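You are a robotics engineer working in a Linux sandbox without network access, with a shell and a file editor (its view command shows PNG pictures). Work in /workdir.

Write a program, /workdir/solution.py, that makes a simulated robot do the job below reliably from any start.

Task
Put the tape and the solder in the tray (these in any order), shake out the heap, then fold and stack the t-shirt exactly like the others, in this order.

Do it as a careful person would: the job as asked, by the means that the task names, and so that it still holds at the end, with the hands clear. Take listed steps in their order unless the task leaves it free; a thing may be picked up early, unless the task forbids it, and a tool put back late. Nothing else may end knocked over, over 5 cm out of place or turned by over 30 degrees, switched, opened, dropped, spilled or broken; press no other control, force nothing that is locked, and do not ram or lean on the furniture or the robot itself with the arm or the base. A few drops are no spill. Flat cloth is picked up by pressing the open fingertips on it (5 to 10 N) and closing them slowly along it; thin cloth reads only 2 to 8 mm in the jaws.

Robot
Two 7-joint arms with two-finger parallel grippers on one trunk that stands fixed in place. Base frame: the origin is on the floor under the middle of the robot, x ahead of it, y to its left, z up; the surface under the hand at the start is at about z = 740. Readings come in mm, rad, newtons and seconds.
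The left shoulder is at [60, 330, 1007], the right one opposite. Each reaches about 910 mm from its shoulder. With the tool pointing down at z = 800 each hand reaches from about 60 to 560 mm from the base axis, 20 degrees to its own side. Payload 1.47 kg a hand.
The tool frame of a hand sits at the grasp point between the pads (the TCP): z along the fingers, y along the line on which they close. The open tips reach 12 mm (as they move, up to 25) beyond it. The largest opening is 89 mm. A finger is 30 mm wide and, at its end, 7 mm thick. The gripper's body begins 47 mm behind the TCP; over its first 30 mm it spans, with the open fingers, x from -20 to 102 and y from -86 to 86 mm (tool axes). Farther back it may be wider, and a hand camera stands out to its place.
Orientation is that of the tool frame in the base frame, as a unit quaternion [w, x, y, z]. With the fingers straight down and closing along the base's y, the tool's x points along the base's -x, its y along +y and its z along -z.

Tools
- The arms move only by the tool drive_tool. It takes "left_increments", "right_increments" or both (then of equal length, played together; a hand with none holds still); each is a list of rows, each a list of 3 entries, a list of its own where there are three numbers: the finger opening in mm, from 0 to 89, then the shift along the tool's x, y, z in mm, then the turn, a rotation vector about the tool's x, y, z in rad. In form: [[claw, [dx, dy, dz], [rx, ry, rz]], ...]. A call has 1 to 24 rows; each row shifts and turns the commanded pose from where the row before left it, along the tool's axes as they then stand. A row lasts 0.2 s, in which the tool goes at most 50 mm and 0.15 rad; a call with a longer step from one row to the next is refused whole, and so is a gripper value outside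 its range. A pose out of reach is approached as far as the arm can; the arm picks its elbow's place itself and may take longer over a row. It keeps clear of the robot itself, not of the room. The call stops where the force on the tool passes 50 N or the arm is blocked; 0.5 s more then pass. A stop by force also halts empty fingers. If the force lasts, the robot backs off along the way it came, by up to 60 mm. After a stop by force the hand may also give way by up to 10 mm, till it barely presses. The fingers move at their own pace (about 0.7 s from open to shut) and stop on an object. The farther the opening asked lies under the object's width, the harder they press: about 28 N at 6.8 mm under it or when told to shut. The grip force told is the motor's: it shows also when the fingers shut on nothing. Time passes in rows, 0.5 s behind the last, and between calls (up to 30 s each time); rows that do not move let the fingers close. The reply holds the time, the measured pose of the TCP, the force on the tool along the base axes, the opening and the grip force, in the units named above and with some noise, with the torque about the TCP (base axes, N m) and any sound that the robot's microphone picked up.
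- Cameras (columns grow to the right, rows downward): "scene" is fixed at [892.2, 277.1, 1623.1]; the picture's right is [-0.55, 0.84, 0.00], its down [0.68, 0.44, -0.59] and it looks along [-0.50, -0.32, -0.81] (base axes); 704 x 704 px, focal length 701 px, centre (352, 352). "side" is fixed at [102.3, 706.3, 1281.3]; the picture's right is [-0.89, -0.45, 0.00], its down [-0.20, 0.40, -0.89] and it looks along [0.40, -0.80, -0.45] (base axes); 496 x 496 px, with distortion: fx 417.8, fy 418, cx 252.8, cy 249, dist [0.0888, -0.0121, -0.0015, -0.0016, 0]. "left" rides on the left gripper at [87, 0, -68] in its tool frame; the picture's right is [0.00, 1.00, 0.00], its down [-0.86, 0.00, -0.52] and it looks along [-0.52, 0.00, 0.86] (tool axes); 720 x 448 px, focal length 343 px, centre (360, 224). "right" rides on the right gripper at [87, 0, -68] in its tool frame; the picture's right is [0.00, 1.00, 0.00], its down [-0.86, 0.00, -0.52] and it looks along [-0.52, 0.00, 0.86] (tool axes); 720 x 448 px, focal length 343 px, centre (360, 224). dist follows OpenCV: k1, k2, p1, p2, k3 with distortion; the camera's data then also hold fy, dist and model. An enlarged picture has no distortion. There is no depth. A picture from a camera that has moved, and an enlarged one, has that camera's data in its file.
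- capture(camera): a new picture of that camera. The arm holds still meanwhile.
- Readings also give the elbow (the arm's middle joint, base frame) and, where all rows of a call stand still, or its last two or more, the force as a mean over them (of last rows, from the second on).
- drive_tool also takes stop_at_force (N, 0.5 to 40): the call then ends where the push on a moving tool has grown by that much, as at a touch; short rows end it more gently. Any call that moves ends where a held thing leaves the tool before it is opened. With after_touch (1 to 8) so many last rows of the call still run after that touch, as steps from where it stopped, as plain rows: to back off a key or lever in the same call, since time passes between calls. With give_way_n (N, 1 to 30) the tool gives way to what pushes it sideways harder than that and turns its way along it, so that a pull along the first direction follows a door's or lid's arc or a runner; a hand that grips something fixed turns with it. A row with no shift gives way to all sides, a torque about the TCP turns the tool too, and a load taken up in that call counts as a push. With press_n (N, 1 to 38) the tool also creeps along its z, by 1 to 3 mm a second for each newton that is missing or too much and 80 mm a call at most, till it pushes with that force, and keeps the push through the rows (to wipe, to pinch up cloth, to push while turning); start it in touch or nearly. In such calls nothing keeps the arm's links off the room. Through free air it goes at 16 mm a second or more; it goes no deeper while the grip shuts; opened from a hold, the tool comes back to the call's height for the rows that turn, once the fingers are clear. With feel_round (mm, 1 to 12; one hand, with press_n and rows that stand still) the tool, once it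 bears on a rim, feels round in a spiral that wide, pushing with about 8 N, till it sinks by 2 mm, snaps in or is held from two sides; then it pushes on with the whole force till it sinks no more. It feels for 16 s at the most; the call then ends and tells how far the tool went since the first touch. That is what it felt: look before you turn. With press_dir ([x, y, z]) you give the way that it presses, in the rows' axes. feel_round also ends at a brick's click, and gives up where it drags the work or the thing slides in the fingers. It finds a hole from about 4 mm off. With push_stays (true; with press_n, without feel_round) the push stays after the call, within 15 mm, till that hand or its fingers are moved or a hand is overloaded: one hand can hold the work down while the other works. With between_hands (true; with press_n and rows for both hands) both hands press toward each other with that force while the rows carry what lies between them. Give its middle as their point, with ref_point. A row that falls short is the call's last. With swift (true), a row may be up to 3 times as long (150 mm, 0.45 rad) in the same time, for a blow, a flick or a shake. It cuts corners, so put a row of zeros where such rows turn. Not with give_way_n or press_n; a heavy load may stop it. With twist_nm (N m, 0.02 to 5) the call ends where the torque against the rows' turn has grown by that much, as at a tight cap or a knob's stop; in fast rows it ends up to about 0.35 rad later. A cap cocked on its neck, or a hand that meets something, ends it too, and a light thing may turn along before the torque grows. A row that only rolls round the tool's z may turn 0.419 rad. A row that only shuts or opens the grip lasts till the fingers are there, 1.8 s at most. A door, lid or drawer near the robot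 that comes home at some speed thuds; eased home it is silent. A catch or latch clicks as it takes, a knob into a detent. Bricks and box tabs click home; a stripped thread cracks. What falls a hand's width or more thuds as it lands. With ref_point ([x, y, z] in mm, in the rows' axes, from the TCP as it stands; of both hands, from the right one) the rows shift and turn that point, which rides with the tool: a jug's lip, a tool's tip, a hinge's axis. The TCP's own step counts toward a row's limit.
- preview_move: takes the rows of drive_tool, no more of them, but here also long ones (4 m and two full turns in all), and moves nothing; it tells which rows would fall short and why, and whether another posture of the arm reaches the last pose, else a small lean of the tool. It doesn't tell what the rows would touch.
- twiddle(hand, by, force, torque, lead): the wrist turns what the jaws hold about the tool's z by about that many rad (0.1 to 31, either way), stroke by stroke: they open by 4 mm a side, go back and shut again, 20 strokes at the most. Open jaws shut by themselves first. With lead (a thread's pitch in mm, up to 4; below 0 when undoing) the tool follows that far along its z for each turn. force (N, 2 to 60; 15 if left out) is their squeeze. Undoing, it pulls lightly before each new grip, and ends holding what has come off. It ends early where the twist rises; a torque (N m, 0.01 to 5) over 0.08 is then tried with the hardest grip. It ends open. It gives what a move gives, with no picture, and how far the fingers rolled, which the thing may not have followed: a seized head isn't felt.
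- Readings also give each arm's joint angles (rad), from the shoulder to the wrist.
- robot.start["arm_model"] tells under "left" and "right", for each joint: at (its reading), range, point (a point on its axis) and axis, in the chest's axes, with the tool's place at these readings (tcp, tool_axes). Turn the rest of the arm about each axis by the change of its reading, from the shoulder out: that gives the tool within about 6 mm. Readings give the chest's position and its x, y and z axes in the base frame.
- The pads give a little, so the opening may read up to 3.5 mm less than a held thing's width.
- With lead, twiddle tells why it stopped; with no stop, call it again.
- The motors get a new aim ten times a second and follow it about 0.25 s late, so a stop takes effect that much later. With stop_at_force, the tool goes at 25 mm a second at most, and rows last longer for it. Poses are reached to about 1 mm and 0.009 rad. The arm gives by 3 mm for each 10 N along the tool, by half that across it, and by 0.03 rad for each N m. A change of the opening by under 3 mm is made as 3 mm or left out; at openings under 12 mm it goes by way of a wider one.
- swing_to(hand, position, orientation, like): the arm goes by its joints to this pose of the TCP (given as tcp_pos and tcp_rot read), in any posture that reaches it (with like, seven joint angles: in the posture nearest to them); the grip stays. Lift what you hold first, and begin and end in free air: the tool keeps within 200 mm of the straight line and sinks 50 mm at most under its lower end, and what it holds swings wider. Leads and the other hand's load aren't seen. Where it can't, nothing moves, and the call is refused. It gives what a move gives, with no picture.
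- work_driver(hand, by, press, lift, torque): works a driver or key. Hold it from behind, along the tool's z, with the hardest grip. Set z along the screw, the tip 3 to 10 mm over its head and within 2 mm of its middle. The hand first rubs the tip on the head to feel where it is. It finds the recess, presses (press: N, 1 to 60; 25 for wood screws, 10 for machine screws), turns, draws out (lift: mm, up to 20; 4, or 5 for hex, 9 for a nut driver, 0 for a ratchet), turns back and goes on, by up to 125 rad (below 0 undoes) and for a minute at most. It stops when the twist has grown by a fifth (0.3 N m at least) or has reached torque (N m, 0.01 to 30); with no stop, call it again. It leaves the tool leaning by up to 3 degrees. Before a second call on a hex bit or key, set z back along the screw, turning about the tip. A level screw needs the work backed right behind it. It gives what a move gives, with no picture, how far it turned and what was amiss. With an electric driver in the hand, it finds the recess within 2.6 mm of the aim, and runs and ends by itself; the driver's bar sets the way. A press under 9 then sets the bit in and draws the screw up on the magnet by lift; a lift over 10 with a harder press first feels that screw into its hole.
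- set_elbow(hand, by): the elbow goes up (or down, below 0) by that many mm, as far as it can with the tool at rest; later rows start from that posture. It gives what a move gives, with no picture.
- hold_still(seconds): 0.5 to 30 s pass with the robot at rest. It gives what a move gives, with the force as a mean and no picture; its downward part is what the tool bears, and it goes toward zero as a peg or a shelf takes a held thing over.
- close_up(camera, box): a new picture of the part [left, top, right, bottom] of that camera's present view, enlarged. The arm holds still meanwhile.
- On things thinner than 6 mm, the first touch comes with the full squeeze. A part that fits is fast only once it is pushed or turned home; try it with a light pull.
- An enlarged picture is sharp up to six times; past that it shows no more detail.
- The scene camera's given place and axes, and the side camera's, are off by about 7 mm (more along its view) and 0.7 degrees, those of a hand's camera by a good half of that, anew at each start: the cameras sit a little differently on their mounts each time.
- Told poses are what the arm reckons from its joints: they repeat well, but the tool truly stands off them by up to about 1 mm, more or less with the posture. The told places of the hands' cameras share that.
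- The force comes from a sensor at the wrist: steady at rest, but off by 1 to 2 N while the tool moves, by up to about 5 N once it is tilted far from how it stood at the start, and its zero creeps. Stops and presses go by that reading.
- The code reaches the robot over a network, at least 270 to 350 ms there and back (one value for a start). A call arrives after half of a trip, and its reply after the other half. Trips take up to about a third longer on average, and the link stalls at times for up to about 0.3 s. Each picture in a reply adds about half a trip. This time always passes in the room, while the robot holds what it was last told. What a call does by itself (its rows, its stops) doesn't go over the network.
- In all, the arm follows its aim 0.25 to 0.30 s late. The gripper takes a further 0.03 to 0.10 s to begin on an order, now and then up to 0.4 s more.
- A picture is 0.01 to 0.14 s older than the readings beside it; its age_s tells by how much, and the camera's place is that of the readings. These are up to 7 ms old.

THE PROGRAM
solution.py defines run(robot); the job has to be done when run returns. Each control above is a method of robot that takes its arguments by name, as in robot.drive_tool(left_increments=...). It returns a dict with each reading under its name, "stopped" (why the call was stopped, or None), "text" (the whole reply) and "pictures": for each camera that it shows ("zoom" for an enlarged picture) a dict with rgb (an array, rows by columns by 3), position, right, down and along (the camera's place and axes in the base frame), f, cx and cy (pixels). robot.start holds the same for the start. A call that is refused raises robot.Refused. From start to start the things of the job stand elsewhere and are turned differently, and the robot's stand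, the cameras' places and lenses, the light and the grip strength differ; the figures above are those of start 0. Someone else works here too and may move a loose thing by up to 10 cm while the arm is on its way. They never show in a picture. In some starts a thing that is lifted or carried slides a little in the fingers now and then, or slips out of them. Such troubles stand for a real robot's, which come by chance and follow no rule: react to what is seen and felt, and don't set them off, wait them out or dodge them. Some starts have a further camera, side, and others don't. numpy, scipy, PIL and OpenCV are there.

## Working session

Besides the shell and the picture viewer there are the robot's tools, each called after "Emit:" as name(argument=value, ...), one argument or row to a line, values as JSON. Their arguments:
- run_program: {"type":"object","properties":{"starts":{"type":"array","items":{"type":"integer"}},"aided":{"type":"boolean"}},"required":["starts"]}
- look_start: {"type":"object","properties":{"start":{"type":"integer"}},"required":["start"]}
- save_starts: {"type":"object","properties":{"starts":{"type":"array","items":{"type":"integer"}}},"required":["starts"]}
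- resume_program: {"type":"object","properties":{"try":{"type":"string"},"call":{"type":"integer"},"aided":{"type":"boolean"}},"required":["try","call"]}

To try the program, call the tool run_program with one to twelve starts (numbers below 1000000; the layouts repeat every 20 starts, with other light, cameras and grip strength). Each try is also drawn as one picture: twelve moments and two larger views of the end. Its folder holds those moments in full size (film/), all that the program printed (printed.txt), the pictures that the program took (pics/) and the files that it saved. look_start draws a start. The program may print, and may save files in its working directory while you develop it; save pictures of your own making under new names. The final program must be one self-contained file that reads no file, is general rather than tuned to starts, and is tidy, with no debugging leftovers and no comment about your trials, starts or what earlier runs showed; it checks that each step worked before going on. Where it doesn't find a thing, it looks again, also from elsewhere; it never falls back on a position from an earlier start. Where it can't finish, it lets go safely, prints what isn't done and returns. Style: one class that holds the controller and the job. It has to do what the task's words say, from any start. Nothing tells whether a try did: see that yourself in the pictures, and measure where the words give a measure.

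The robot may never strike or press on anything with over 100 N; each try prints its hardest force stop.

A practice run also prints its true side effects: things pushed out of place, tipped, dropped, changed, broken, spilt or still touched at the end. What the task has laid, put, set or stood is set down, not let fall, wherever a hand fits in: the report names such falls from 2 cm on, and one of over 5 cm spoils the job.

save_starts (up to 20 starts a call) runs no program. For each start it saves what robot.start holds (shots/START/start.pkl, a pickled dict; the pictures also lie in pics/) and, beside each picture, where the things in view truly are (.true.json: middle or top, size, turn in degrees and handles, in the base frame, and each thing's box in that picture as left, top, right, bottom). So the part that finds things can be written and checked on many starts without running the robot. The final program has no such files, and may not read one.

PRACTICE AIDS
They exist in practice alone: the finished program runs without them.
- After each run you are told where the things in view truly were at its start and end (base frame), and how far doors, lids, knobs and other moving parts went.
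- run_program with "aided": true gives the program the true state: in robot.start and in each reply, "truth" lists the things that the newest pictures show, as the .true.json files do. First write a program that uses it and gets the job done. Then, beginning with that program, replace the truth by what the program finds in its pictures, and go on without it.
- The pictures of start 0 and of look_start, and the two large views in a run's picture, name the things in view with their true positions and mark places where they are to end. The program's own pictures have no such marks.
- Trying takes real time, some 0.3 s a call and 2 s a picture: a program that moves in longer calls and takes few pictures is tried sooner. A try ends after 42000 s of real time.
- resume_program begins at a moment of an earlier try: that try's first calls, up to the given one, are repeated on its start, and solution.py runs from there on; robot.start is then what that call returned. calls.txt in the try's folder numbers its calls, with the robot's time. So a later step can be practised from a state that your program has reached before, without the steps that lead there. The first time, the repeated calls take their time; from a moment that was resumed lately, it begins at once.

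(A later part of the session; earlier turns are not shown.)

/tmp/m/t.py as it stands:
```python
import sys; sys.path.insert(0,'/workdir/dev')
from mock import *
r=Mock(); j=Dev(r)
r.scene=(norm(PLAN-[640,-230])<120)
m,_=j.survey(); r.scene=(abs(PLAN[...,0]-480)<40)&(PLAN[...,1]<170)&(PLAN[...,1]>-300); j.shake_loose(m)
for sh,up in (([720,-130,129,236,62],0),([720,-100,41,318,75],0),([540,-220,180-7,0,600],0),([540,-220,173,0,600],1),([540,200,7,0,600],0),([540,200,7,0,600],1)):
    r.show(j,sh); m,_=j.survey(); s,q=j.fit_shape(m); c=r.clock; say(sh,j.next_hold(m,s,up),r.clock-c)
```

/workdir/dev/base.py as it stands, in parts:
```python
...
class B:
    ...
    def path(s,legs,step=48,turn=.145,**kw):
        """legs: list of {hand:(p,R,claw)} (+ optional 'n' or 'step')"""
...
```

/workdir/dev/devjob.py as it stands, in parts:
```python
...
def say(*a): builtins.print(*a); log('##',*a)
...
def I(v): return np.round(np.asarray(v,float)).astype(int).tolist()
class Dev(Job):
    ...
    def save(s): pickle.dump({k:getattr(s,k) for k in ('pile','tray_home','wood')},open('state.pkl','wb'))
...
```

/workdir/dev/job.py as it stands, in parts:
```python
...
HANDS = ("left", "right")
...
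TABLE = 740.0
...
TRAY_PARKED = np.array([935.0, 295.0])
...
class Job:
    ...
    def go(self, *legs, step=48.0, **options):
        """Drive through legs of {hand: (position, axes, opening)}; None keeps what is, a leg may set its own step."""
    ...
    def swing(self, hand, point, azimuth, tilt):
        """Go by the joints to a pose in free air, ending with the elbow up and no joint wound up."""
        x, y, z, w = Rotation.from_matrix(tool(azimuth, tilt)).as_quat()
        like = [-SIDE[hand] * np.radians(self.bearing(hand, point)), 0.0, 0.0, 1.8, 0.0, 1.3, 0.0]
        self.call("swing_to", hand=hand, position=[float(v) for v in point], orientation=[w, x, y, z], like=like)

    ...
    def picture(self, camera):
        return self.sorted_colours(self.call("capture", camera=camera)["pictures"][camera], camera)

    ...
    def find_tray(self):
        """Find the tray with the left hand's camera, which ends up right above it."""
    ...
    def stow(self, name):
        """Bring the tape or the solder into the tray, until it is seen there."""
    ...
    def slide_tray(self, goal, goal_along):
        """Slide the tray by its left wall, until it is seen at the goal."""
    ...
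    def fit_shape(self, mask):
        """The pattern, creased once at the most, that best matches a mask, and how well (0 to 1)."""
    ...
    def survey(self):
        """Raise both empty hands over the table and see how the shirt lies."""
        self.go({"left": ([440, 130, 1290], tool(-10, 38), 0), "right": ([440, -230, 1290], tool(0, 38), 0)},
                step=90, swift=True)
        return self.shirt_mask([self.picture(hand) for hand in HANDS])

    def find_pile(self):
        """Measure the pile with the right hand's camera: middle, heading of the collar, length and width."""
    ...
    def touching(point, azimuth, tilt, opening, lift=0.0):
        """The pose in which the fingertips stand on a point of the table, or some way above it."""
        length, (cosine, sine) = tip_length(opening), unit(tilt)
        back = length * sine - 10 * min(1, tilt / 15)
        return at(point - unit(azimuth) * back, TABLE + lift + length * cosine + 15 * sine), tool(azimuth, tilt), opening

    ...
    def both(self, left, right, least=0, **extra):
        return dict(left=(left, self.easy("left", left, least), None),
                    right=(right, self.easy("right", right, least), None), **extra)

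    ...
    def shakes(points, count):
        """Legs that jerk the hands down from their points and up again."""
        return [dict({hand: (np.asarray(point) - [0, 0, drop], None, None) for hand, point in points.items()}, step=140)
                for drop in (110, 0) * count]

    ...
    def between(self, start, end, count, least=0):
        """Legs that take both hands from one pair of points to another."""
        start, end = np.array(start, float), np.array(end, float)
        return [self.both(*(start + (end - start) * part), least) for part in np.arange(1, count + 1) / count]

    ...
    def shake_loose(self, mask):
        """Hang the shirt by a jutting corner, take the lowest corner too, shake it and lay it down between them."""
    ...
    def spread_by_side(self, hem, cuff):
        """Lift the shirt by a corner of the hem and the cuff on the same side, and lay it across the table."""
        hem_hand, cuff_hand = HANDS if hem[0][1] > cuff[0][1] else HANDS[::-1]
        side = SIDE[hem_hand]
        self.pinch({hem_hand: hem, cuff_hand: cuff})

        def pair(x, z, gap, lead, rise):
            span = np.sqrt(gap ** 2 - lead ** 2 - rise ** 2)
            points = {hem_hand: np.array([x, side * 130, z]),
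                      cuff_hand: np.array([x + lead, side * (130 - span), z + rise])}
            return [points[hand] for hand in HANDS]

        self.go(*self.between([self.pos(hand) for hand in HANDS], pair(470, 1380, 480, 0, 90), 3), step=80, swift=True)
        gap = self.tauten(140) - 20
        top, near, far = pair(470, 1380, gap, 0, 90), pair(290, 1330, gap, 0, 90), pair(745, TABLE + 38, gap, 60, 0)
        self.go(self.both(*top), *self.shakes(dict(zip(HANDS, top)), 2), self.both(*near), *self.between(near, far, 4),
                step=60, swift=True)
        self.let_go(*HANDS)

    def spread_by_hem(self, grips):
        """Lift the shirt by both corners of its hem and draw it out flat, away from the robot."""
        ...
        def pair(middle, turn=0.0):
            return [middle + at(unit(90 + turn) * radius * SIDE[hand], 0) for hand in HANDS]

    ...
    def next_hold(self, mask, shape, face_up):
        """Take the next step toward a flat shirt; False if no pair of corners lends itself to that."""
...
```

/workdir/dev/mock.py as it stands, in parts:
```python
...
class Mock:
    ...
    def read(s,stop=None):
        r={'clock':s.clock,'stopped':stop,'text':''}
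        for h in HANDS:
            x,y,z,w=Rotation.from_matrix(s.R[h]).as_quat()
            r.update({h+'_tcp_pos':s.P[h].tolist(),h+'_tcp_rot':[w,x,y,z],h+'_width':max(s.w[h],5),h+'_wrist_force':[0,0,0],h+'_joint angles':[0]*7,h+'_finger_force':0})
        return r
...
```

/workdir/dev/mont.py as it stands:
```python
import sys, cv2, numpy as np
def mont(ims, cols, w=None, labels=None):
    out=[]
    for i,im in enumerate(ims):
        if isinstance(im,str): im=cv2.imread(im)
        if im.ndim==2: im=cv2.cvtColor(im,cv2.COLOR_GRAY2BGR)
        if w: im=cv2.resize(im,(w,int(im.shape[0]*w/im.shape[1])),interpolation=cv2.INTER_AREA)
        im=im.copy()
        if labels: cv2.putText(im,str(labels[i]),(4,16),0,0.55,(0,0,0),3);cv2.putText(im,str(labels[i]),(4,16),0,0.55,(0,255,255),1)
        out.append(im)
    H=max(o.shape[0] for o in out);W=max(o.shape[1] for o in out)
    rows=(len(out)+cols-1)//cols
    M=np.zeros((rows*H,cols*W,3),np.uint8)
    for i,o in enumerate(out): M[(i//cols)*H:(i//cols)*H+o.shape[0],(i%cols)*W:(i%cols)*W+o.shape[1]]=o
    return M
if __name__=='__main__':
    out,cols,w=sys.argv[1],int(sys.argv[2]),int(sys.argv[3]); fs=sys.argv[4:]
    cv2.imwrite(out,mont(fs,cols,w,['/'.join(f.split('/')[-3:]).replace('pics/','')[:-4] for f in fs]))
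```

```bash
cd /workdir; sed -n 275,365p dev/job.py; cat runs/012_start0/log.txt | cut -c1-220; cat runs/012_start0/calls.txt | tail -30
```

```text
            self.move("right", at(self.pos("right"), 960), opening=min(89, self.width("right") + 10))
        raise Trouble(f"the {name} is not in the tray")

    def carry(self, name, thing, tray, along):
        diameter, height, offset = SMALL[name]
        axes = tool(along)
        eye = unit(along) * 45
        self.move("right", at(tray - eye, 930), axes, 89)
        tray, along = self.spot_tray(self.picture("right")) or (tray, along)
        for _ in range(4):
            self.go({"right": (at(thing - eye, 930), axes, 89)}, {"right": (at(thing, 830), axes, 89)})
            seen = self.spot_small(self.picture("right"), name)
            if seen is None:
                raise Trouble("it is no longer there")
            thing, moved = seen, norm(seen - thing)
            if moved < 15:
                break
        low = TABLE + tip_length(diameter) + 3
        self.move("right", at(thing, TABLE + height + 28), axes, diameter + 24)
        if not self.move("right", at(thing, low), step=10, stop_at_force=6):
            raise Trouble("the fingers met something")
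        self.move("right", opening=diameter - 8)
        if self.width("right") < diameter - 6:
            raise Trouble("the grip is empty")
        goal = tray + unit(along) * offset + unit(along - 90) * (8 if name == "solder" else 0)
        over = low + TRAY_HEIGHT + 8
        self.go({"right": (at(thing, over), None, None)}, {"right": (at(goal, over), tool(along), None)})
        self.move("right", at(goal, low + 2), step=10, stop_at_force=3)
        if self.pos("right")[2] > low + 14:
            self.move("right", at(goal, over + 10))
            self.move("right", at(tray - unit(along) * 130, over + 10))
            self.move("right", at(self.pos("right"), low), step=10, stop_at_force=3)
        self.move("right", opening=diameter + 9)

    def slide_tray(self, goal, goal_along):
        """Slide the tray by its left wall, until it is seen at the goal."""
        for _ in range(4):
            tray, along = self.find_tray()
            if norm(tray - goal) < 15 and abs(along - goal_along) < 10:
                return

            def hold(middle, angle, lift=0):
                point = middle + turned([63, 34], angle)
                return at(point, TABLE + 35 + lift), tool(angle - 90, 40)

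            try:
                self.go({"left": hold(tray, along, 70) + (24,)}, {"left": hold(tray, along, 30) + (24,)})
                if not self.move("left", *hold(tray, along), step=10, stop_at_force=6):
                    raise Trouble("the fingers met something")
                self.move("left", opening=0)
                if self.width("left") < 1:
                    raise Trouble("the grip is empty")
                bend = (tray + goal) / 2 + [0, 50 * (norm(tray - goal) > 300)]
                self.go({"left": hold(bend, (along + goal_along) / 2) + (0,)}, {"left": hold(goal, goal_along) + (0,)},
                        step=30)
            except Trouble as trouble:
                print(f"tray: {trouble}")
            self.move("left", opening=20)
            self.move("left", self.pos("left") - self.axes("left")[:, 2] * 110)
        raise Trouble("the tray could not be moved")

    # ---------------------------------------------------------------- the shape of the shirt

    def shirt_mask(self, pictures):
        """The loose shirt on the plan, and how much of its print shows (mm2)."""
        votes = np.zeros(PLAN.shape[:2])
        letters = np.zeros(PLAN.shape[:2], bool)
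        for picture in pictures:
            eye = np.array(picture["position"])
            weight = 1 / (1 + (norm(PLAN - eye[:2]) / (eye[2] - TABLE)) ** 2) ** 3
            cloth, table, tray, white = (self.plan(picture, layer, TABLE + 4)
                                         for layer in ("cloth", "table", "tray", "letters"))
            if self.pile is not None:
                shadow = self.pile_shadow(eye)
                cloth, white, table = cloth * ~shadow, white * ~shadow, table + 0.01 * shadow
            votes += weight * (cloth - table - tray)
            letters |= white > 0.5
        unknown = (abs(votes) < 1e-5) & (PLAN[..., 0] > NEAR_EDGE) & (PLAN[..., 1] < 375)
        gap, nearest = ndimage.distance_transform_edt(unknown, return_indices=True)
        mask = ndimage.binary_opening((votes[tuple(nearest)] > 0) & (gap * CELL < 25), iterations=2)
        for blob in self.blobs(ndimage.binary_closing(mask, iterations=2), 1):
            blob = ndimage.binary_fill_holes(blob)
            return blob, (letters & ndimage.binary_erosion(blob, iterations=5)).sum() * CELL ** 2
        raise Trouble("the shirt was not found")

    def pile_shadow(self, eye):
        """The part of the plan that the pile covers, seen from a camera."""
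        centre, angle, size = self.pile
        corners = centre + turned(np.array([[1, 1], [1, -1], [-1, -1], [-1, 1]]) * (size / 2 + 12), angle)
        corners = np.vstack([corners, eye[:2] + (corners - eye[:2]) * (eye[2] - TABLE) / (eye[2] - TABLE - 45)])
        hull = cv2.convexHull(np.round((corners - ORIGIN) / CELL)[:, ::-1].astype(np.int32))
1 run/swing 0 r2(+2) c3.9  l[480,300,1080] w88.7 F[0,0,0] q[0.4,-0.5,-0.2,2.4,-0.2,0.9,0.2] 
2 run/swing 0 r5(+2) c7.7  r[450,-200,1100] w88.7 F[0,0,0] q[0.3,-0.6,-0.0,2.3,0.0,0.9,-0.0] 
3 run/stow 2 r6(+1) c8.9  r[400,-200,1119] w88.7 F[0,0,0] q[0.3,-0.7,0.1,2.4,-0.0,1.1,0.2] 
4 capture {'camera': 'right'} +1
     {'top_z': 900.0, 'own_corners': [[736, -268, 742], [687, -249, 741], [739, -159, 753], [719, -193, 744]], 'lies_open': 0.12, 'neck': [617, -242, 833]}
5 capture {'camera': 'right'} +1
6 stow/carry 9 r9(+2) c12.8  r[399,44,930] w88.7 F[0,0,0] q[0.6,0.2,0.3,2.0,-0.1,1.0,-0.4] 
7 capture {'camera': 'right'} +1
8 stow/carry 6 r11(+1) c15.4  r[354,-42,830] w88.7 F[0,0,0] q[0.5,0.0,0.3,2.4,-0.0,0.7,-0.5] 
9 capture {'camera': 'right'} +1
10 stow/carry 1 r13(+1) c17.5  r[351,-39,787] w77.9 F[0,0,0] q[0.5,0.2,0.3,2.5,-0.1,0.5,-0.4] 
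11 stow/carry 3 r14(+1) c19.3  r[352,-38,765] w77.9 F[0,0,0] q[0.5,0.2,0.2,2.5,-0.1,0.5,-0.4] 
12 stow/carry 1 r16(+2) c21.3  r[352,-38,765] w52.4 F[0,0,0] q[0.5,0.2,0.2,2.5,-0.1,0.5,-0.4] 
13 stow/carry 4 r18(+2) c23.1  r[406,64,800] w52.4 F[0,0,-1] q[0.6,0.4,0.3,2.0,-0.2,0.7,-0.3] 
14 stow/carry 4 r20(+3) c25.6 stopped in row 4 (right hand): the force on the tool changed by as much as was a r[406,64,769] w52.4 F[0,0,0] q[0.6,0.5,0.2,2.0,-0.2,0.6,-0.3] 
15 stow/carry 1 r22(+1) c26.9  r[406,64,769] w62.6 F[0,0,0] q[0.6,0.5,0.2,2.0,-0.2,0.6,-0.3] 
16 run/stow 4 r23(+1) c28.7  r[405,64,960] w72.4 F[0,0,0] q[0.6,0.2,0.3,1.8,-0.1,1.1,-0.4] 
17 run/stow 9 r24(+2) c31.4  r[400,-199,1121] w88.4 F[0,0,0] q[0.2,-0.7,0.1,2.4,0.0,1.1,0.2] 
18 capture {'camera': 'right'} +1
19 capture {'camera': 'right'} +1
20 run/stow 1 r27(+1) c33.6  r[400,-200,1120] w88.4 F[0,0,0] q[0.2,-0.7,0.1,2.4,0.0,1.1,0.2] 
21 capture {'camera': 'right'} +1
22 capture {'camera': 'right'} +1
23 stow/carry 9 r30(+2) c37.3  r[398,46,931] w88.4 F[0,0,-1] q[0.6,0.2,0.3,2.0,-0.0,1.0,-0.4] 
24 capture {'camera': 'right'} +1
25 stow/carry 15 r33(+3) c41.8  r[405,-441,830] w88.4 F[0,0,0] q[0.1,-0.1,-0.5,2.6,-0.1,0.6,-1.5] 
26 capture {'camera': 'right'} +1
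27 stow/carry 1 r35(+1) c44.0  r[407,-434,793] w63.6 F[0,0,1] q[0.2,-0.0,-0.5,2.6,-0.0,0.5,-1.6] 
28 stow/carry 3 r37(+1) c45.9  r[405,-434,767] w63.6 F[0,0,0] q[0.2,0.1,-0.4,2.6,0.1,0.4,-1.6] 
29 stow/carry 1 r38(+2) c47.9  r[405,-434,767] w39.4 F[0,0,0] q[0.2,0.1,-0.4,2.6,0.1,0.4,-1.6] 
30 stow/carry 13 r42(+4) c51.4  r[427,114,801] w39.4 F[1,0,-1] q[0.8,0.6,0.1,1.8,-0.0,0.8,-0.4] 
31 stow/carry 4 r45(+3) c53.8 stopped in row 4 (right hand): the force on the tool changed by as much as was a r[426,114,771] w39.4 F[0,0,0] q[0.8,0.6,0.1,1.8,-0.1,0.7,-0.4] 
32 stow/carry 1 r47(+1) c55.1  r[426,114,771] w49.3 F[0,0,0] q[0.8,0.6,0.1,1.8,-0.1,0.7,-0.4] 
33 run/stow 4 r48(+1) c57.6  r[426,115,959] w59.2 F[0,0,0] q[0.8,0.4,0.1,1.6,-0.0,1.2,-0.4] 
34 run/stow 9 r50(+2) c61.0  r[400,-200,1121] w88.7 F[0,0,-1] q[0.5,-0.7,-0.0,2.4,-0.2,1.1,0.3] 
35 capture {'camera': 'right'} +1
36 capture {'camera': 'right'} +1
37 run/find_pile 9 r54(+2) c64.9  r[428,-620,1200] w0.0 F[0,0,0] q[0.3,-0.6,-0.7,2.0,-0.4,1.1,-0.0] 
38 capture {'camera': 'right'} +1
## pile (array([ 517.94885254, -697.11877441]), 6.441600799560547, array([351.73297119, 278.71304321])) [([522.0, -691.0, 769.0], -83.0)]
39 capture {'camera': 'left'} +1
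40 run/find_tray 5 r57(+2) c68.0  l[356,133,960] w88.7 F[0,0,0] q[0.7,-0.8,-0.1,2.9,-0.1,0.5,0.1] 
41 capture {'camera': 'left'} +1
## tray (array([408.34332275,  98.06820679]), 72.18110656738281) [([410.0, 95.0, 753.0], -107.0)]
42 capture {'camera': 'left'} +1
43 slide_tray/find_tray 1 r59(+1) c70.2  l[359,132,960] w88.7 F[0,0,0] q[0.7,-0.7,-0.1,2.9,-0.1,0.5,0.1] 
44 capture {'camera': 'left'} +1
45 run/slide_tray 4 r63(+2) c73.5  l[394,168,805] w24.1 F[-1,0,0] q[1.7,-0.5,-1.4,2.8,-2.3,0.5,2.0] 
46 run/slide_tray 3 r64(+2) c75.6  l[395,168,775] w24.1 F[0,0,1] q[1.9,-0.6,-1.7,2.8,-2.5,0.6,2.1] 
47 run/slide_tray 1 r66(+2) c77.0  l[395,168,775] w2.7 F[-1,0,2] q[1.9,-0.6,-1.7,2.8,-2.5,0.6,2.1] 
48 run/slide_tray 19 r74(+8) c81.8  l[901,358,775] w3.1 F[0,1,3] q[2.8,-1.5,-2.3,0.7,-1.2,0.5,0.4] 
49 run/slide_tray 1 r76(+2) c83.1  l[902,358,774] w20.1 F[0,0,0] q[2.8,-1.5,-2.3,0.7,-1.2,0.5,0.4] 
50 run/slide_tray 3 r77(+1) c84.7  l[831,358,858] w20.1 F[0,0,0] q[2.5,-1.0,-2.3,1.4,-1.3,0.5,0.7] 
51 capture {'camera': 'left'} +1
52 slide_tray/find_tray 3 r79(+1) c86.8  l[871,295,960] w88.7 F[0,0,1] q[2.7,-1.1,-2.2,1.0,-1.1,0.8,0.5] 
53 capture {'camera': 'left'} +1
54 run/survey 7 r83(+3) c90.4  l[442,129,1291] w0.0 F[0,0,0] q[1.5,-0.6,-0.5,1.8,-0.8,1.4,0.8] | r[440,-232,1291] w0.0 F[0,0,0] q[0.4,-0.6,-0.0,1.9,-0.3,1.2,0.4] 
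55 capture {'camera': 'left'} +1
56 capture {'camera': 'right'} +1
   mask 1 area 40828 letters 0.0
57 <module>/run 2 r88(+3) c94.1  l[470,142,1399] w0.0 F[0,0,0] q[1.7,-0.3,-0.9,1.1,-0.4,1.6,0.2] | r[469,-199,1400] w0.0 F[1,0,0] q[0.5,-0.2,-0.1,1.1,-0.1,1.6,0.0] 
58 <module>/run 3 r90(+2) c96.3  l[300,140,1400] w0.0 F[0,0,0] q[1.7,-0.4,-0.4,1.1,-0.5,2.0,0.3] | r[301,-199,1400] w0.0 F[0,0,0] q[0.6,-0.4,-0.0,1.2,-0.0,2.0,0.0] 
59 <module>/run 2 r91(+1) c97.6  l[240,139,1400] w0.0 F[0,0,0] q[1.7,-0.4,-0.3,1.1,-0.4,2.1,0.3] | r[240,-201,1400] w0.0 F[1,0,0] q[0.6,-0.4,0.0,1.1,0.0,2.2,-0.0] 
60 <module>/run 5 r93(+2) c100.3  l[398,139,1200] w0.0 F[0,0,0] q[1.7,-0.4,-0.9,1.6,-0.3,1.8,0.3] | r[399,-200,1199] w0.0 F[0,0,0] q[0.5,-0.3,-0.1,1.7,-0.0,1.8,0.0] 
61 <module>/run 5 r96(+2) c103.0  l[600,140,1050] w0.0 F[0,0,0] q[1.1,0.6,-1.1,1.3,0.5,1.5,-0.3] | r[598,-199,1052] w0.0 F[0,0,0] q[0.4,0.3,-0.2,1.5,0.1,1.4,-0.0] 
62 <module>/run 5 r97(+2) c104.9  l[859,139,953] w0.0 F[0,0,1] q[0.7,1.0,-0.8,1.1,1.0,0.6,-0.5] | r[860,-202,954] w0.0 F[0,0,1] q[0.3,0.8,-0.2,1.1,0.2,0.5,-0.1] 
63 <module>/run 10 r100(+3) c108.6  l[472,139,1397] w0.0 F[0,0,0] q[2.1,0.3,-2.2,1.1,0.5,1.7,-0.3] | r[471,-199,1393] w0.0 F[0,0,0] q[0.4,-0.2,-0.1,1.2,-0.0,1.6,0.0] 
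64 <module>/run 4 r102(+2) c110.3  l[240,140,1401] w0.0 F[1,0,0] q[2.5,0.5,-2.7,1.0,0.7,2.3,-0.5] | r[240,-200,1399] w0.0 F[0,0,0] q[0.6,-0.5,0.0,1.1,0.0,2.1,-0.0] 
65 <module>/run 9 r104(+3) c113.8  l[597,140,1048] w0.0 F[0,0,0] q[1.2,0.6,-1.2,1.4,0.6,1.5,-0.3] | r[597,-200,1050] w0.0 F[1,0,0] q[0.4,0.3,-0.2,1.5,0.1,1.4,-0.0] 
66 capture {'camera': 'left'} +1
67 find_tray/search 5 r107(+2) c116.3  l[480,120,1080] w88.7 F[0,0,1] q[2.4,0.7,-2.2,2.2,0.7,1.0,-0.5] 
68 capture {'camera': 'left'} +1
69 find_tray/search 7 r110(+2) c119.2  l[700,250,1080] w88.7 F[0,0,0] q[1.0,0.5,-1.2,1.5,0.6,1.0,-0.3] 
70 capture {'camera': 'left'} +1
71 find_tray/search 10 r113(+3) c123.3  l[480,-100,1078] w88.7 F[0,0,0] q[1.9,0.2,-1.3,1.8,0.3,0.9,-0.2] 
72 capture {'camera': 'left'} +1
## TROUBLE the tray was not found
43 70.2 s drive_tool
44 70.5 s capture
45 73.5 s drive_tool
46 75.6 s drive_tool
47 77.0 s drive_tool
48 81.8 s drive_tool
49 83.1 s drive_tool
50 84.7 s drive_tool
51 85.0 s capture
52 86.8 s drive_tool
53 87.1 s capture
54 90.4 s drive_tool
55 90.7 s capture
56 91.2 s capture
57 94.1 s drive_tool
58 96.3 s drive_tool
59 97.6 s drive_tool
60 100.3 s drive_tool
61 103.0 s drive_tool
62 104.9 s drive_tool
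63 108.6 s drive_tool
64 110.3 s drive_tool
65 113.8 s drive_tool
66 114.1 s capture
67 116.3 s drive_tool
68 116.6 s capture
69 119.2 s drive_tool
70 119.5 s capture
71 123.3 s drive_tool
72 123.7 s capture
```

View /workdir/start0/pics/000_scene.png

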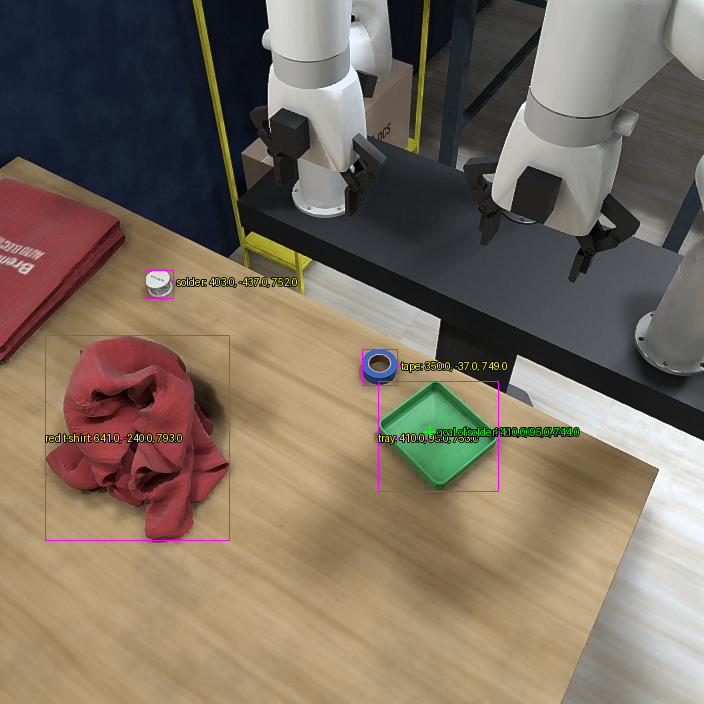

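```bash
cd /workdir; sed -n 365,382p dev/job.py
python3 - <<'E'
import re
s=open('dev/job.py').read()
s=s.replace("""        back = length * sine - 10 * min(1, tilt / 15)
""","""        back = (length + 0.4 * max(lift - 30, 0)) * sine - 10 * min(1, tilt / 15)
""")
s=s.replace("""            points = {hem_hand: np.array([x, side * 130, z]),
                      cuff_hand: np.array([x + lead, side * (130 - span), z + rise])}""","""            y = side * 150 - 20
            points = {hem_hand: np.array([x, y, z]), cuff_hand: np.array([x + lead, y - side * span, z + rise])}""")
s=s.replace("""        self.go(self.both(*top), *self.shakes(dict(zip(HANDS, top)), 2), self.both(*near), *self.between(near, far, 4),
                step=60, swift=True)
""","""        self.go(self.both(*top), *self.shakes(dict(zip(HANDS, top)), 2), self.both(*near), *self.between(near, far, 4),
                step=66, swift=True)
""")
s=s.replace("pair(745, TABLE + 38, gap, 60, 0)","pair(735, TABLE + 38, gap, 60, 0)")
open('dev/job.py','w').write(s)
E
cat > solution.py <<'E'
import sys; sys.path.insert(0,'/workdir/dev')
from devjob import *
def run(robot):
    j=Dev(robot)
    try:
        j.swing('left',[480,300,1080],0,25); j.swing('right',[450,-200,1100],20,25)
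        j.stow('tape'); j.stow('solder')
        j.find_pile(); say('pile',j.pile)
        j.tray_home=j.find_tray(); j.save()
        j.slide_tray(TRAY_PARKED,90)
        hem=0
        for k in range(5):
            m,L=j.survey(); sh,q=j.fit_shape(m); say(k,'area',m.sum()*4,'letters',L,I(sh),round(q,2),'clock',j.now['clock'])
            if hem or k==4: break
            def mark(g):
                nonlocal hem; hem=1; Job.spread_by_hem(j,g)
            j.spread_by_hem=mark
            if q<0.7 or not j.next_hold(m,sh,L>1500): j.shake_loose(m)
    except Trouble as t:
        say('TROUBLE',t); j.picture('scene')
E
cd /tmp/m && python3 t.py
```

```text
        hull = cv2.convexHull(np.round((corners - ORIGIN) / CELL)[:, ::-1].astype(np.int32))
        return cv2.fillConvexPoly(np.zeros(PLAN.shape[:2], np.uint8), hull, 1) > 0

    @staticmethod
    def placed(points, shape):
        """Where points of the pattern lie for a shape: x, y, heading, and a crease's heading and distance."""
        points = np.asarray(points, float) - [0, 350]
        beyond = np.maximum(points @ unit(shape[3]) - shape[4], 0)
        return turned(points - 2 * beyond[..., None] * unit(shape[3]), shape[2]) + shape[:2]

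    def layers(self, shape, corner, cell, size):
        """How many plies (0 to 2) of a shape lie over each cell of a raster."""
        half = np.array(list(PATTERN.values()), float)
        ring = np.vstack([half, half[::-1] * [-1, 1], half[:1]])
        beyond = (ring - [0, 350]) @ unit(shape[3]) - shape[4]
        plies = np.zeros(size, np.uint8)
        for side in (beyond, -beyond):
            part = []
[720, -130, 129, 236, 62] True 15.649999999999999
[720, -100, 41, 318, 75] True 15.850000000000001
[540, -220, 173, 0, 600] True 18.700000000000017
[540, -220, 173, 0, 600] True 18.900000000000006
[540, 200, 7, 0, 600] True 18.700000000000003
[540, 200, 7, 0, 600] True 18.69999999999999
```

Emit:
run_program(
  starts=[0,4,6,7],
  aided=true,
)

```text
start 0: the program ran to its end; ended at 248 s after 106 calls; force stops 0; side effects: odds tray was pushed out of place; picture: runs/013_start0/film.png
truly, at the start (base frame, mm): tape middle [350.0, -37.0, 749.0], turned -94.0 degrees; tray top [410.0, 95.0, 744.0], turned -107.0 degrees; solder middle [403.0, -437.0, 752.0], turned 97.0 degrees; red t-shirt middle [641.0, -240.0, 793.0], its own corners (two of the hem, then the upper outer ends) [[736.0, -268.0, 742.0], [687.0, -249.0, 741.0], [739.0, -159.0, 753.0], [719.0, -193.0, 744.0]], the middle of its top edge [617.0, -242.0, 833.0], 12% lying open; tray middle [410.0, 95.0, 753.0], turned -107.0 degrees
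truly, at the end (base frame, mm): tape middle [942.0, 265.0, 753.0], turned -75.0 degrees; tray top [937.0, 296.0, 744.0], turned -90.0 degrees; solder middle [951.0, 316.0, 756.0], turned 120.0 degrees; red t-shirt middle [543.0, -113.0, 745.0], its own corners (two of the hem, then the upper outer ends) [[727.0, 143.0, 754.0], [508.0, 188.0, 744.0], [286.0, -221.0, 741.0], [781.0, -301.0, 768.0]], the middle of its top edge [481.0, -381.0, 742.0], 69% lying open
pile (array([ 518.82055664, -696.76513672]), 6.40435266494751, array([353.53497314, 278.41485596]))
0 area 40804 letters 0.0 [554, -267, 185, 0, 0] 0.28 clock 89.5
1 area 133800 letters 0.0 [848, -114, 95, 250, 10] 0.75 clock 133.8
2 area 236660 letters 0.0 [634, -126, 128, 225, 147] 0.87 clock 179.5
3 area 226896 letters 0.0 [651, -116, 127, 227, 132] 0.89 clock 223.5
4 area 241636 letters 4984.0 [517, -132, 170, 335, 187] 0.9 clock 247.0

start 4: the program ran to its end; ended at 250 s after 106 calls; force stops 0; side effects: odds tray was pushed out of place; picture: runs/013_start4/film.png
truly, at the start (base frame, mm): tape middle [354.0, -44.0, 749.0], turned -87.0 degrees; tray top [465.0, 98.0, 744.0], turned -80.0 degrees; solder middle [350.0, -426.0, 752.0], turned 119.0 degrees; red t-shirt middle [646.0, -241.0, 779.0], its own corners (two of the hem, then the upper outer ends) [[774.0, -246.0, 742.0], [634.0, -275.0, 741.0], [749.0, -133.0, 742.0], [731.0, -308.0, 741.0]], the middle of its top edge [512.0, -209.0, 744.0], 13% lying open; tray middle [465.0, 98.0, 753.0], turned -80.0 degrees
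truly, at the end (base frame, mm): tape middle [933.0, 266.0, 753.0], turned -97.0 degrees; tray top [934.0, 294.0, 744.0], turned -90.0 degrees; solder middle [941.0, 322.0, 756.0], turned 109.0 degrees; red t-shirt middle [625.0, -106.0, 747.0], its own corners (two of the hem, then the upper outer ends) [[743.0, -465.0, 742.0], [538.0, -220.0, 742.0], [764.0, 242.0, 760.0], [409.0, -205.0, 741.0]], the middle of its top edge [489.0, 133.0, 742.0], 64% lying open
pile (array([ 500.61831665, -672.67230225]), 0.46205270290374756, array([357.69805908, 283.41015625]))
0 area 44832 letters 600.0 [724, -330, 283, 0, 1] 0.3 clock 93.1
1 area 122676 letters 496.0 [607, -75, 239, 248, 19] 0.72 clock 139.6
2 area 195504 letters 5996.0 [708, -60, 36, 323, 96] 0.9 clock 183.0
3 area 261996 letters 320.0 [549, 141, 11, 202, 207] 0.91 clock 207.0
4 area 222424 letters 5788.0 [649, -81, 39, 316, 136] 0.87 clock 248.6

start 6: the program ran to its end; ended at 228 s after 94 calls; force stops 0; side effects: odds tray was pushed out of place; picture: runs/013_start6/film.png
truly, at the start (base frame, mm): tape middle [348.0, -52.0, 749.0], turned -59.0 degrees; tray top [418.0, 139.0, 744.0], turned -67.0 degrees; solder middle [367.0, -414.0, 752.0], turned 96.0 degrees; red t-shirt middle [646.0, -219.0, 779.0], its own corners (two of the hem, then the upper outer ends) [[518.0, -214.0, 742.0], [658.0, -184.0, 741.0], [543.0, -326.0, 742.0], [561.0, -151.0, 741.0]], the middle of its top edge [781.0, -251.0, 744.0], 13% lying open; tray middle [418.0, 139.0, 753.0], turned -67.0 degrees
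truly, at the end (base frame, mm): tape middle [938.0, 262.0, 753.0], turned -79.0 degrees; tray top [937.0, 293.0, 744.0], turned -88.0 degrees; solder middle [945.0, 315.0, 756.0], turned 75.0 degrees; red t-shirt middle [507.0, -150.0, 737.0], its own corners (two of the hem, then the upper outer ends) [[767.0, 142.0, 750.0], [380.0, 194.0, 742.0], [276.0, -253.0, 579.0], [803.0, -377.0, 750.0]], the middle of its top edge [467.0, -408.0, 742.0], 76% lying open
pile (array([ 534.11450195, -671.00952148]), 13.657641410827637, array([350.40188599, 277.07754517]))
0 area 46836 letters 400.0 [645, -117, 97, 360, 0] 0.32 clock 99.2
1 area 210608 letters 0.0 [701, -148, 127, 233, 101] 0.91 clock 146.8
2 area 222592 letters 3908.0 [550, -129, 163, 299, 203] 0.86 clock 175.4
3 area 251428 letters 3556.0 [512, -155, 171, 348, 214] 0.9 clock 202.2
4 area 260380 letters 3900.0 [511, -164, 171, 4, 629] 0.89 clock 226.9

start 7: the program ran to its end; ended at 224 s after 99 calls; force stops 0; side effects: odds tray was pushed out of place; picture: runs/013_start7/film.png
truly, at the start (base frame, mm): tape middle [380.0, -46.0, 749.0], turned -57.0 degrees; tray top [406.0, 91.0, 744.0], turned -99.0 degrees; solder middle [405.0, -417.0, 752.0], turned 90.0 degrees; red t-shirt middle [651.0, -219.0, 793.0], its own corners (two of the hem, then the upper outer ends) [[556.0, -192.0, 742.0], [605.0, -211.0, 741.0], [553.0, -301.0, 753.0], [573.0, -267.0, 744.0]], the middle of its top edge [675.0, -218.0, 833.0], 12% lying open; tray middle [406.0, 91.0, 753.0], turned -99.0 degrees
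truly, at the end (base frame, mm): tape middle [938.0, 262.0, 753.0], turned -47.0 degrees; tray top [934.0, 295.0, 744.0], turned -90.0 degrees; solder middle [946.0, 317.0, 756.0], turned 99.0 degrees; red t-shirt middle [562.0, -15.0, 746.0], its own corners (two of the hem, then the upper outer ends) [[874.0, 180.0, 742.0], [892.0, -227.0, 756.0], [330.0, -244.0, 752.0], [450.0, 213.0, 741.0]], the middle of its top edge [268.0, 17.0, 723.0], 84% lying open
solder: stopped in row 13 (right hand): the held thing left the tool; the commanded pose is now the measured one
pile (array([ 545.02087402, -691.48254395]), 6.054191589355469, array([353.6829834 , 279.13140869]))
0 area 48112 letters 0.0 [726, -300, 116, 180, 2] 0.33 clock 120.4
1 area 154836 letters 0.0 [825, -77, 105, 249, 9] 0.83 clock 166.9
2 area 255792 letters 0.0 [521, -218, 180, 91, 169] 0.88 clock 191.2
3 area 288940 letters 0.0 [537, 2, 80, 14, 241] 0.9 clock 222.6
```

```bash
cd /workdir; python3 dev/mont.py view/a.png 5 400 runs/013_start0/see0[1-9].png; ls runs/013_start*/see*; grep -n -E "mask|fit|pinch |taut|own_corners|##" runs/013_start0/log.txt | cut -c1-230
```

```text
runs/013_start0/see01.png
runs/013_start0/see02.png
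runs/013_start0/see03.png
runs/013_start0/see04.png
runs/013_start0/see05.png
runs/013_start0/see06.png
runs/013_start0/see07.png
runs/013_start0/see08.png
runs/013_start4/see01.png
runs/013_start4/see02.png
runs/013_start4/see03.png
runs/013_start4/see04.png
runs/013_start4/see05.png
runs/013_start4/see06.png
runs/013_start4/see07.png
runs/013_start4/see08.png
runs/013_start6/see01.png
runs/013_start6/see02.png
runs/013_start6/see03.png
runs/013_start6/see04.png
runs/013_start6/see05.png
runs/013_start6/see06.png
runs/013_start7/see01.png
runs/013_start7/see02.png
runs/013_start7/see03.png
runs/013_start7/see04.png
runs/013_start7/see05.png
5:     {'top_z': 900.0, 'own_corners': [[736, -268, 742], [687, -249, 741], [739, -159, 753], [719, -193, 744]], 'lies_open': 0.12, 'neck': [617, -242, 833]}
40:## pile (array([ 518.82055664, -696.76513672]), 6.40435266494751, array([353.53497314, 278.41485596]))
59:   mask 1 area 40804 letters 0.0
60:   fit [554, -267, 185, 0, 0] 0.282
61:## 0 area 40804 letters 0.0 [554, -267, 185, 0, 0] 0.28 clock 89.5
63:   pinch {'right': ([711, -142], -100, [81, 0])} (60,) {}
64:58 pinch/pinch 12 r403(+289) c101.0  r[714,-142,771] w7.5 F[0,1,8] q[0.4,1.0,-0.2,1.2,0.2,1.0,-1.2] 
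69:     {'top_z': 937.0, 'own_corners': [[446, 167, 748], [544, -108, 741], [480, -442, 912], [402, 117, 754]], 'lies_open': 0.24, 'neck': [448, -208, 742]}
70:   mask 2 area 78212 letters 0.0
71:   pinch {'left': ([446, 150], -90, [-90, 0])} (60,) {}
72:63 pinch/pinch 9 r741(+80) c118.6  l[447,148,768] w5.4 F[-2,0,8] q[2.2,-1.1,-1.7,2.3,-1.3,1.1,-0.3] 
74:65 tauten/tauten 22 r837(+45) c123.3 stopped in row 7 (right hand): the force on the tool changed by as much as was a l[480,240,1227] w5.1 F[0,-3,-1] q[2.1,-0.5,-1.2,1.3,-0.5,2.0,0.3] | r[480,-458,1230] w6.5 F[0,3,-1] q[0.6,0.0
75:   taut 698.6084525683897
80:     {'top_z': 778.0, 'own_corners': [[793, 275, 758], [564, -32, 742], [746, -464, 745], [773, 205, 762]], 'lies_open': 0.38, 'neck': [632, -128, 746]}
82:   mask 3 area 133800 letters 0.0
83:   fit [848, -114, 95, 250, 10] 0.749
84:## 1 area 133800 letters 0.0 [848, -114, 95, 250, 10] 0.75 clock 133.8
86:   pinch {'right': ([776, -462], 127, [-55, 10])} (60,) {}
87:72 pinch/pinch 13 r984(+25) c141.8  r[778,-462,767] w4.4 F[1,1,2] q[0.1,1.2,-0.6,0.9,0.5,1.0,0.7] 
92:     {'top_z': 944.0, 'own_corners': [[425, 199, 744], [470, -137, 741], [467, -448, 919], [371, 107, 741]], 'lies_open': 0.24, 'neck': [379, -247, 742]}
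93:   mask 4 area 78932 letters 0.0
94:   pinch {'left': ([420, 178], -102, [-103, 0])} (60,) {}
95:77 pinch/pinch 10 r1263(+110) c163.0  l[422,177,766] w4.8 F[0,0,5] q[2.1,-1.3,-1.6,2.4,-1.5,1.4,-0.5] 
97:79 tauten/tauten 22 r1349(+49) c169.3 stopped in row 12 (right hand): the force on the tool changed by as much as was  l[483,269,1228] w3.7 F[0,-2,-1] q[2.1,-0.7,-1.1,1.2,-0.7,2.1,0.4] | r[480,-489,1229] w4.1 F[0,2,-1] q[0.4,0.
98:   taut 757.605497604129
103:     {'top_z': 772.0, 'own_corners': [[823, 296, 754], [565, -25, 741], [737, -492, 750], [418, 35, 741]], 'lies_open': 0.67, 'neck': [431, -295, 742]}
105:   mask 5 area 236660 letters 0.0
106:   fit [634, -126, 128, 225, 147] 0.866
107:## 2 area 236660 letters 0.0 [634, -126, 128, 225, 147] 0.87 clock 179.5
109:   pinch {'right': ([752, -482], 143, [-37, 5])} (60,) {}
110:86 pinch/pinch 13 r1474(+23) c188.1  r[755,-480,767] w4.8 F[0,0,3] q[0.1,1.1,-0.5,1.0,0.5,1.0,0.2] 
115:     {'top_z': 946.0, 'own_corners': [[490, 182, 742], [532, -73, 742], [477, -440, 919], [461, 67, 741]], 'lies_open': 0.27, 'neck': [442, -247, 747]}
116:   mask 6 area 88956 letters 0.0
117:   pinch {'left': ([480, 196], -85, [-83, 0])} (60,) {}
118:91 pinch/pinch 9 r1705(+57) c207.5  l[480,197,767] w8.2 F[1,0,5] q[2.1,-1.5,-1.6,2.2,-1.5,1.5,-0.3] 
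120:93 tauten/tauten 22 r1777(+34) c213.3 stopped in row 9 (right hand): the force on the tool changed by as much as was a l[479,250,1227] w7.5 F[0,-2,0] q[2.3,-0.8,-1.0,1.2,-0.8,2.2,0.5] | r[481,-473,1230] w4.8 F[1,2,-1] q[0.4,0.
121:   taut 723.0084646807394
126:     {'top_z': 788.0, 'own_corners': [[789, 243, 752], [577, 7, 741], [750, -474, 749], [391, 78, 741]], 'lies_open': 0.65, 'neck': [444, -276, 742]}
128:   mask 7 area 226896 letters 0.0
129:   fit [651, -116, 127, 227, 132] 0.887
130:## 3 area 226896 letters 0.0 [651, -116, 127, 227, 132] 0.89 clock 223.5
131:   pinch {'left': ([796, 246], -95, [-62, 15]), 'right': ([394, 96], -46, [92, 30])} () {}
132:99 pinch/pinch 13 r1893(+21) c229.3  l[798,245,769] w7.1 F[-1,0,1] q[2.8,-1.6,-1.5,0.8,-1.5,1.4,-0.7] | r[394,93,771] w4.1 F[2,-1,3] q[3.0,-0.7,-2.3,2.3,-0.4,0.1,-0.6] 
134:101 tauten/tauten 12 r1972(+24) c234.2 stopped in row 4 (left hand): the force on the tool changed by as much as was as l[468,133,1382] w6.8 F[0,-5,0] q[2.4,-0.7,-0.8,1.1,-1.1,2.0,0.5] | r[468,-343,1474] w3.7 F[0,4,-2] q[2.2,0
135:   taut 484.82925860554246
140:     {'top_z': 790.0, 'own_corners': [[727, 143, 754], [508, 188, 744], [286, -221, 741], [781, -301, 768]], 'lies_open': 0.69, 'neck': [481, -381, 742]}
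142:   mask 8 area 241636 letters 4984.0
143:   fit [517, -132, 170, 335, 187] 0.896
144:## 4 area 241636 letters 4984.0 [517, -132, 170, 335, 187] 0.9 clock 247.0
```

```bash
cd /workdir; for k in 0 4; do python3 dev/mont.py view/a$k.png 3 600 runs/013_start$k/see0[3578].png runs/013_start$k/see06.png runs/013_start$k/see04.png; done; python3 dev/mont.py view/a6.png 3 600 runs/013_start6/see0[3-6].png runs/013_start7/see0[3-5].png
```

```text
(no output)
```

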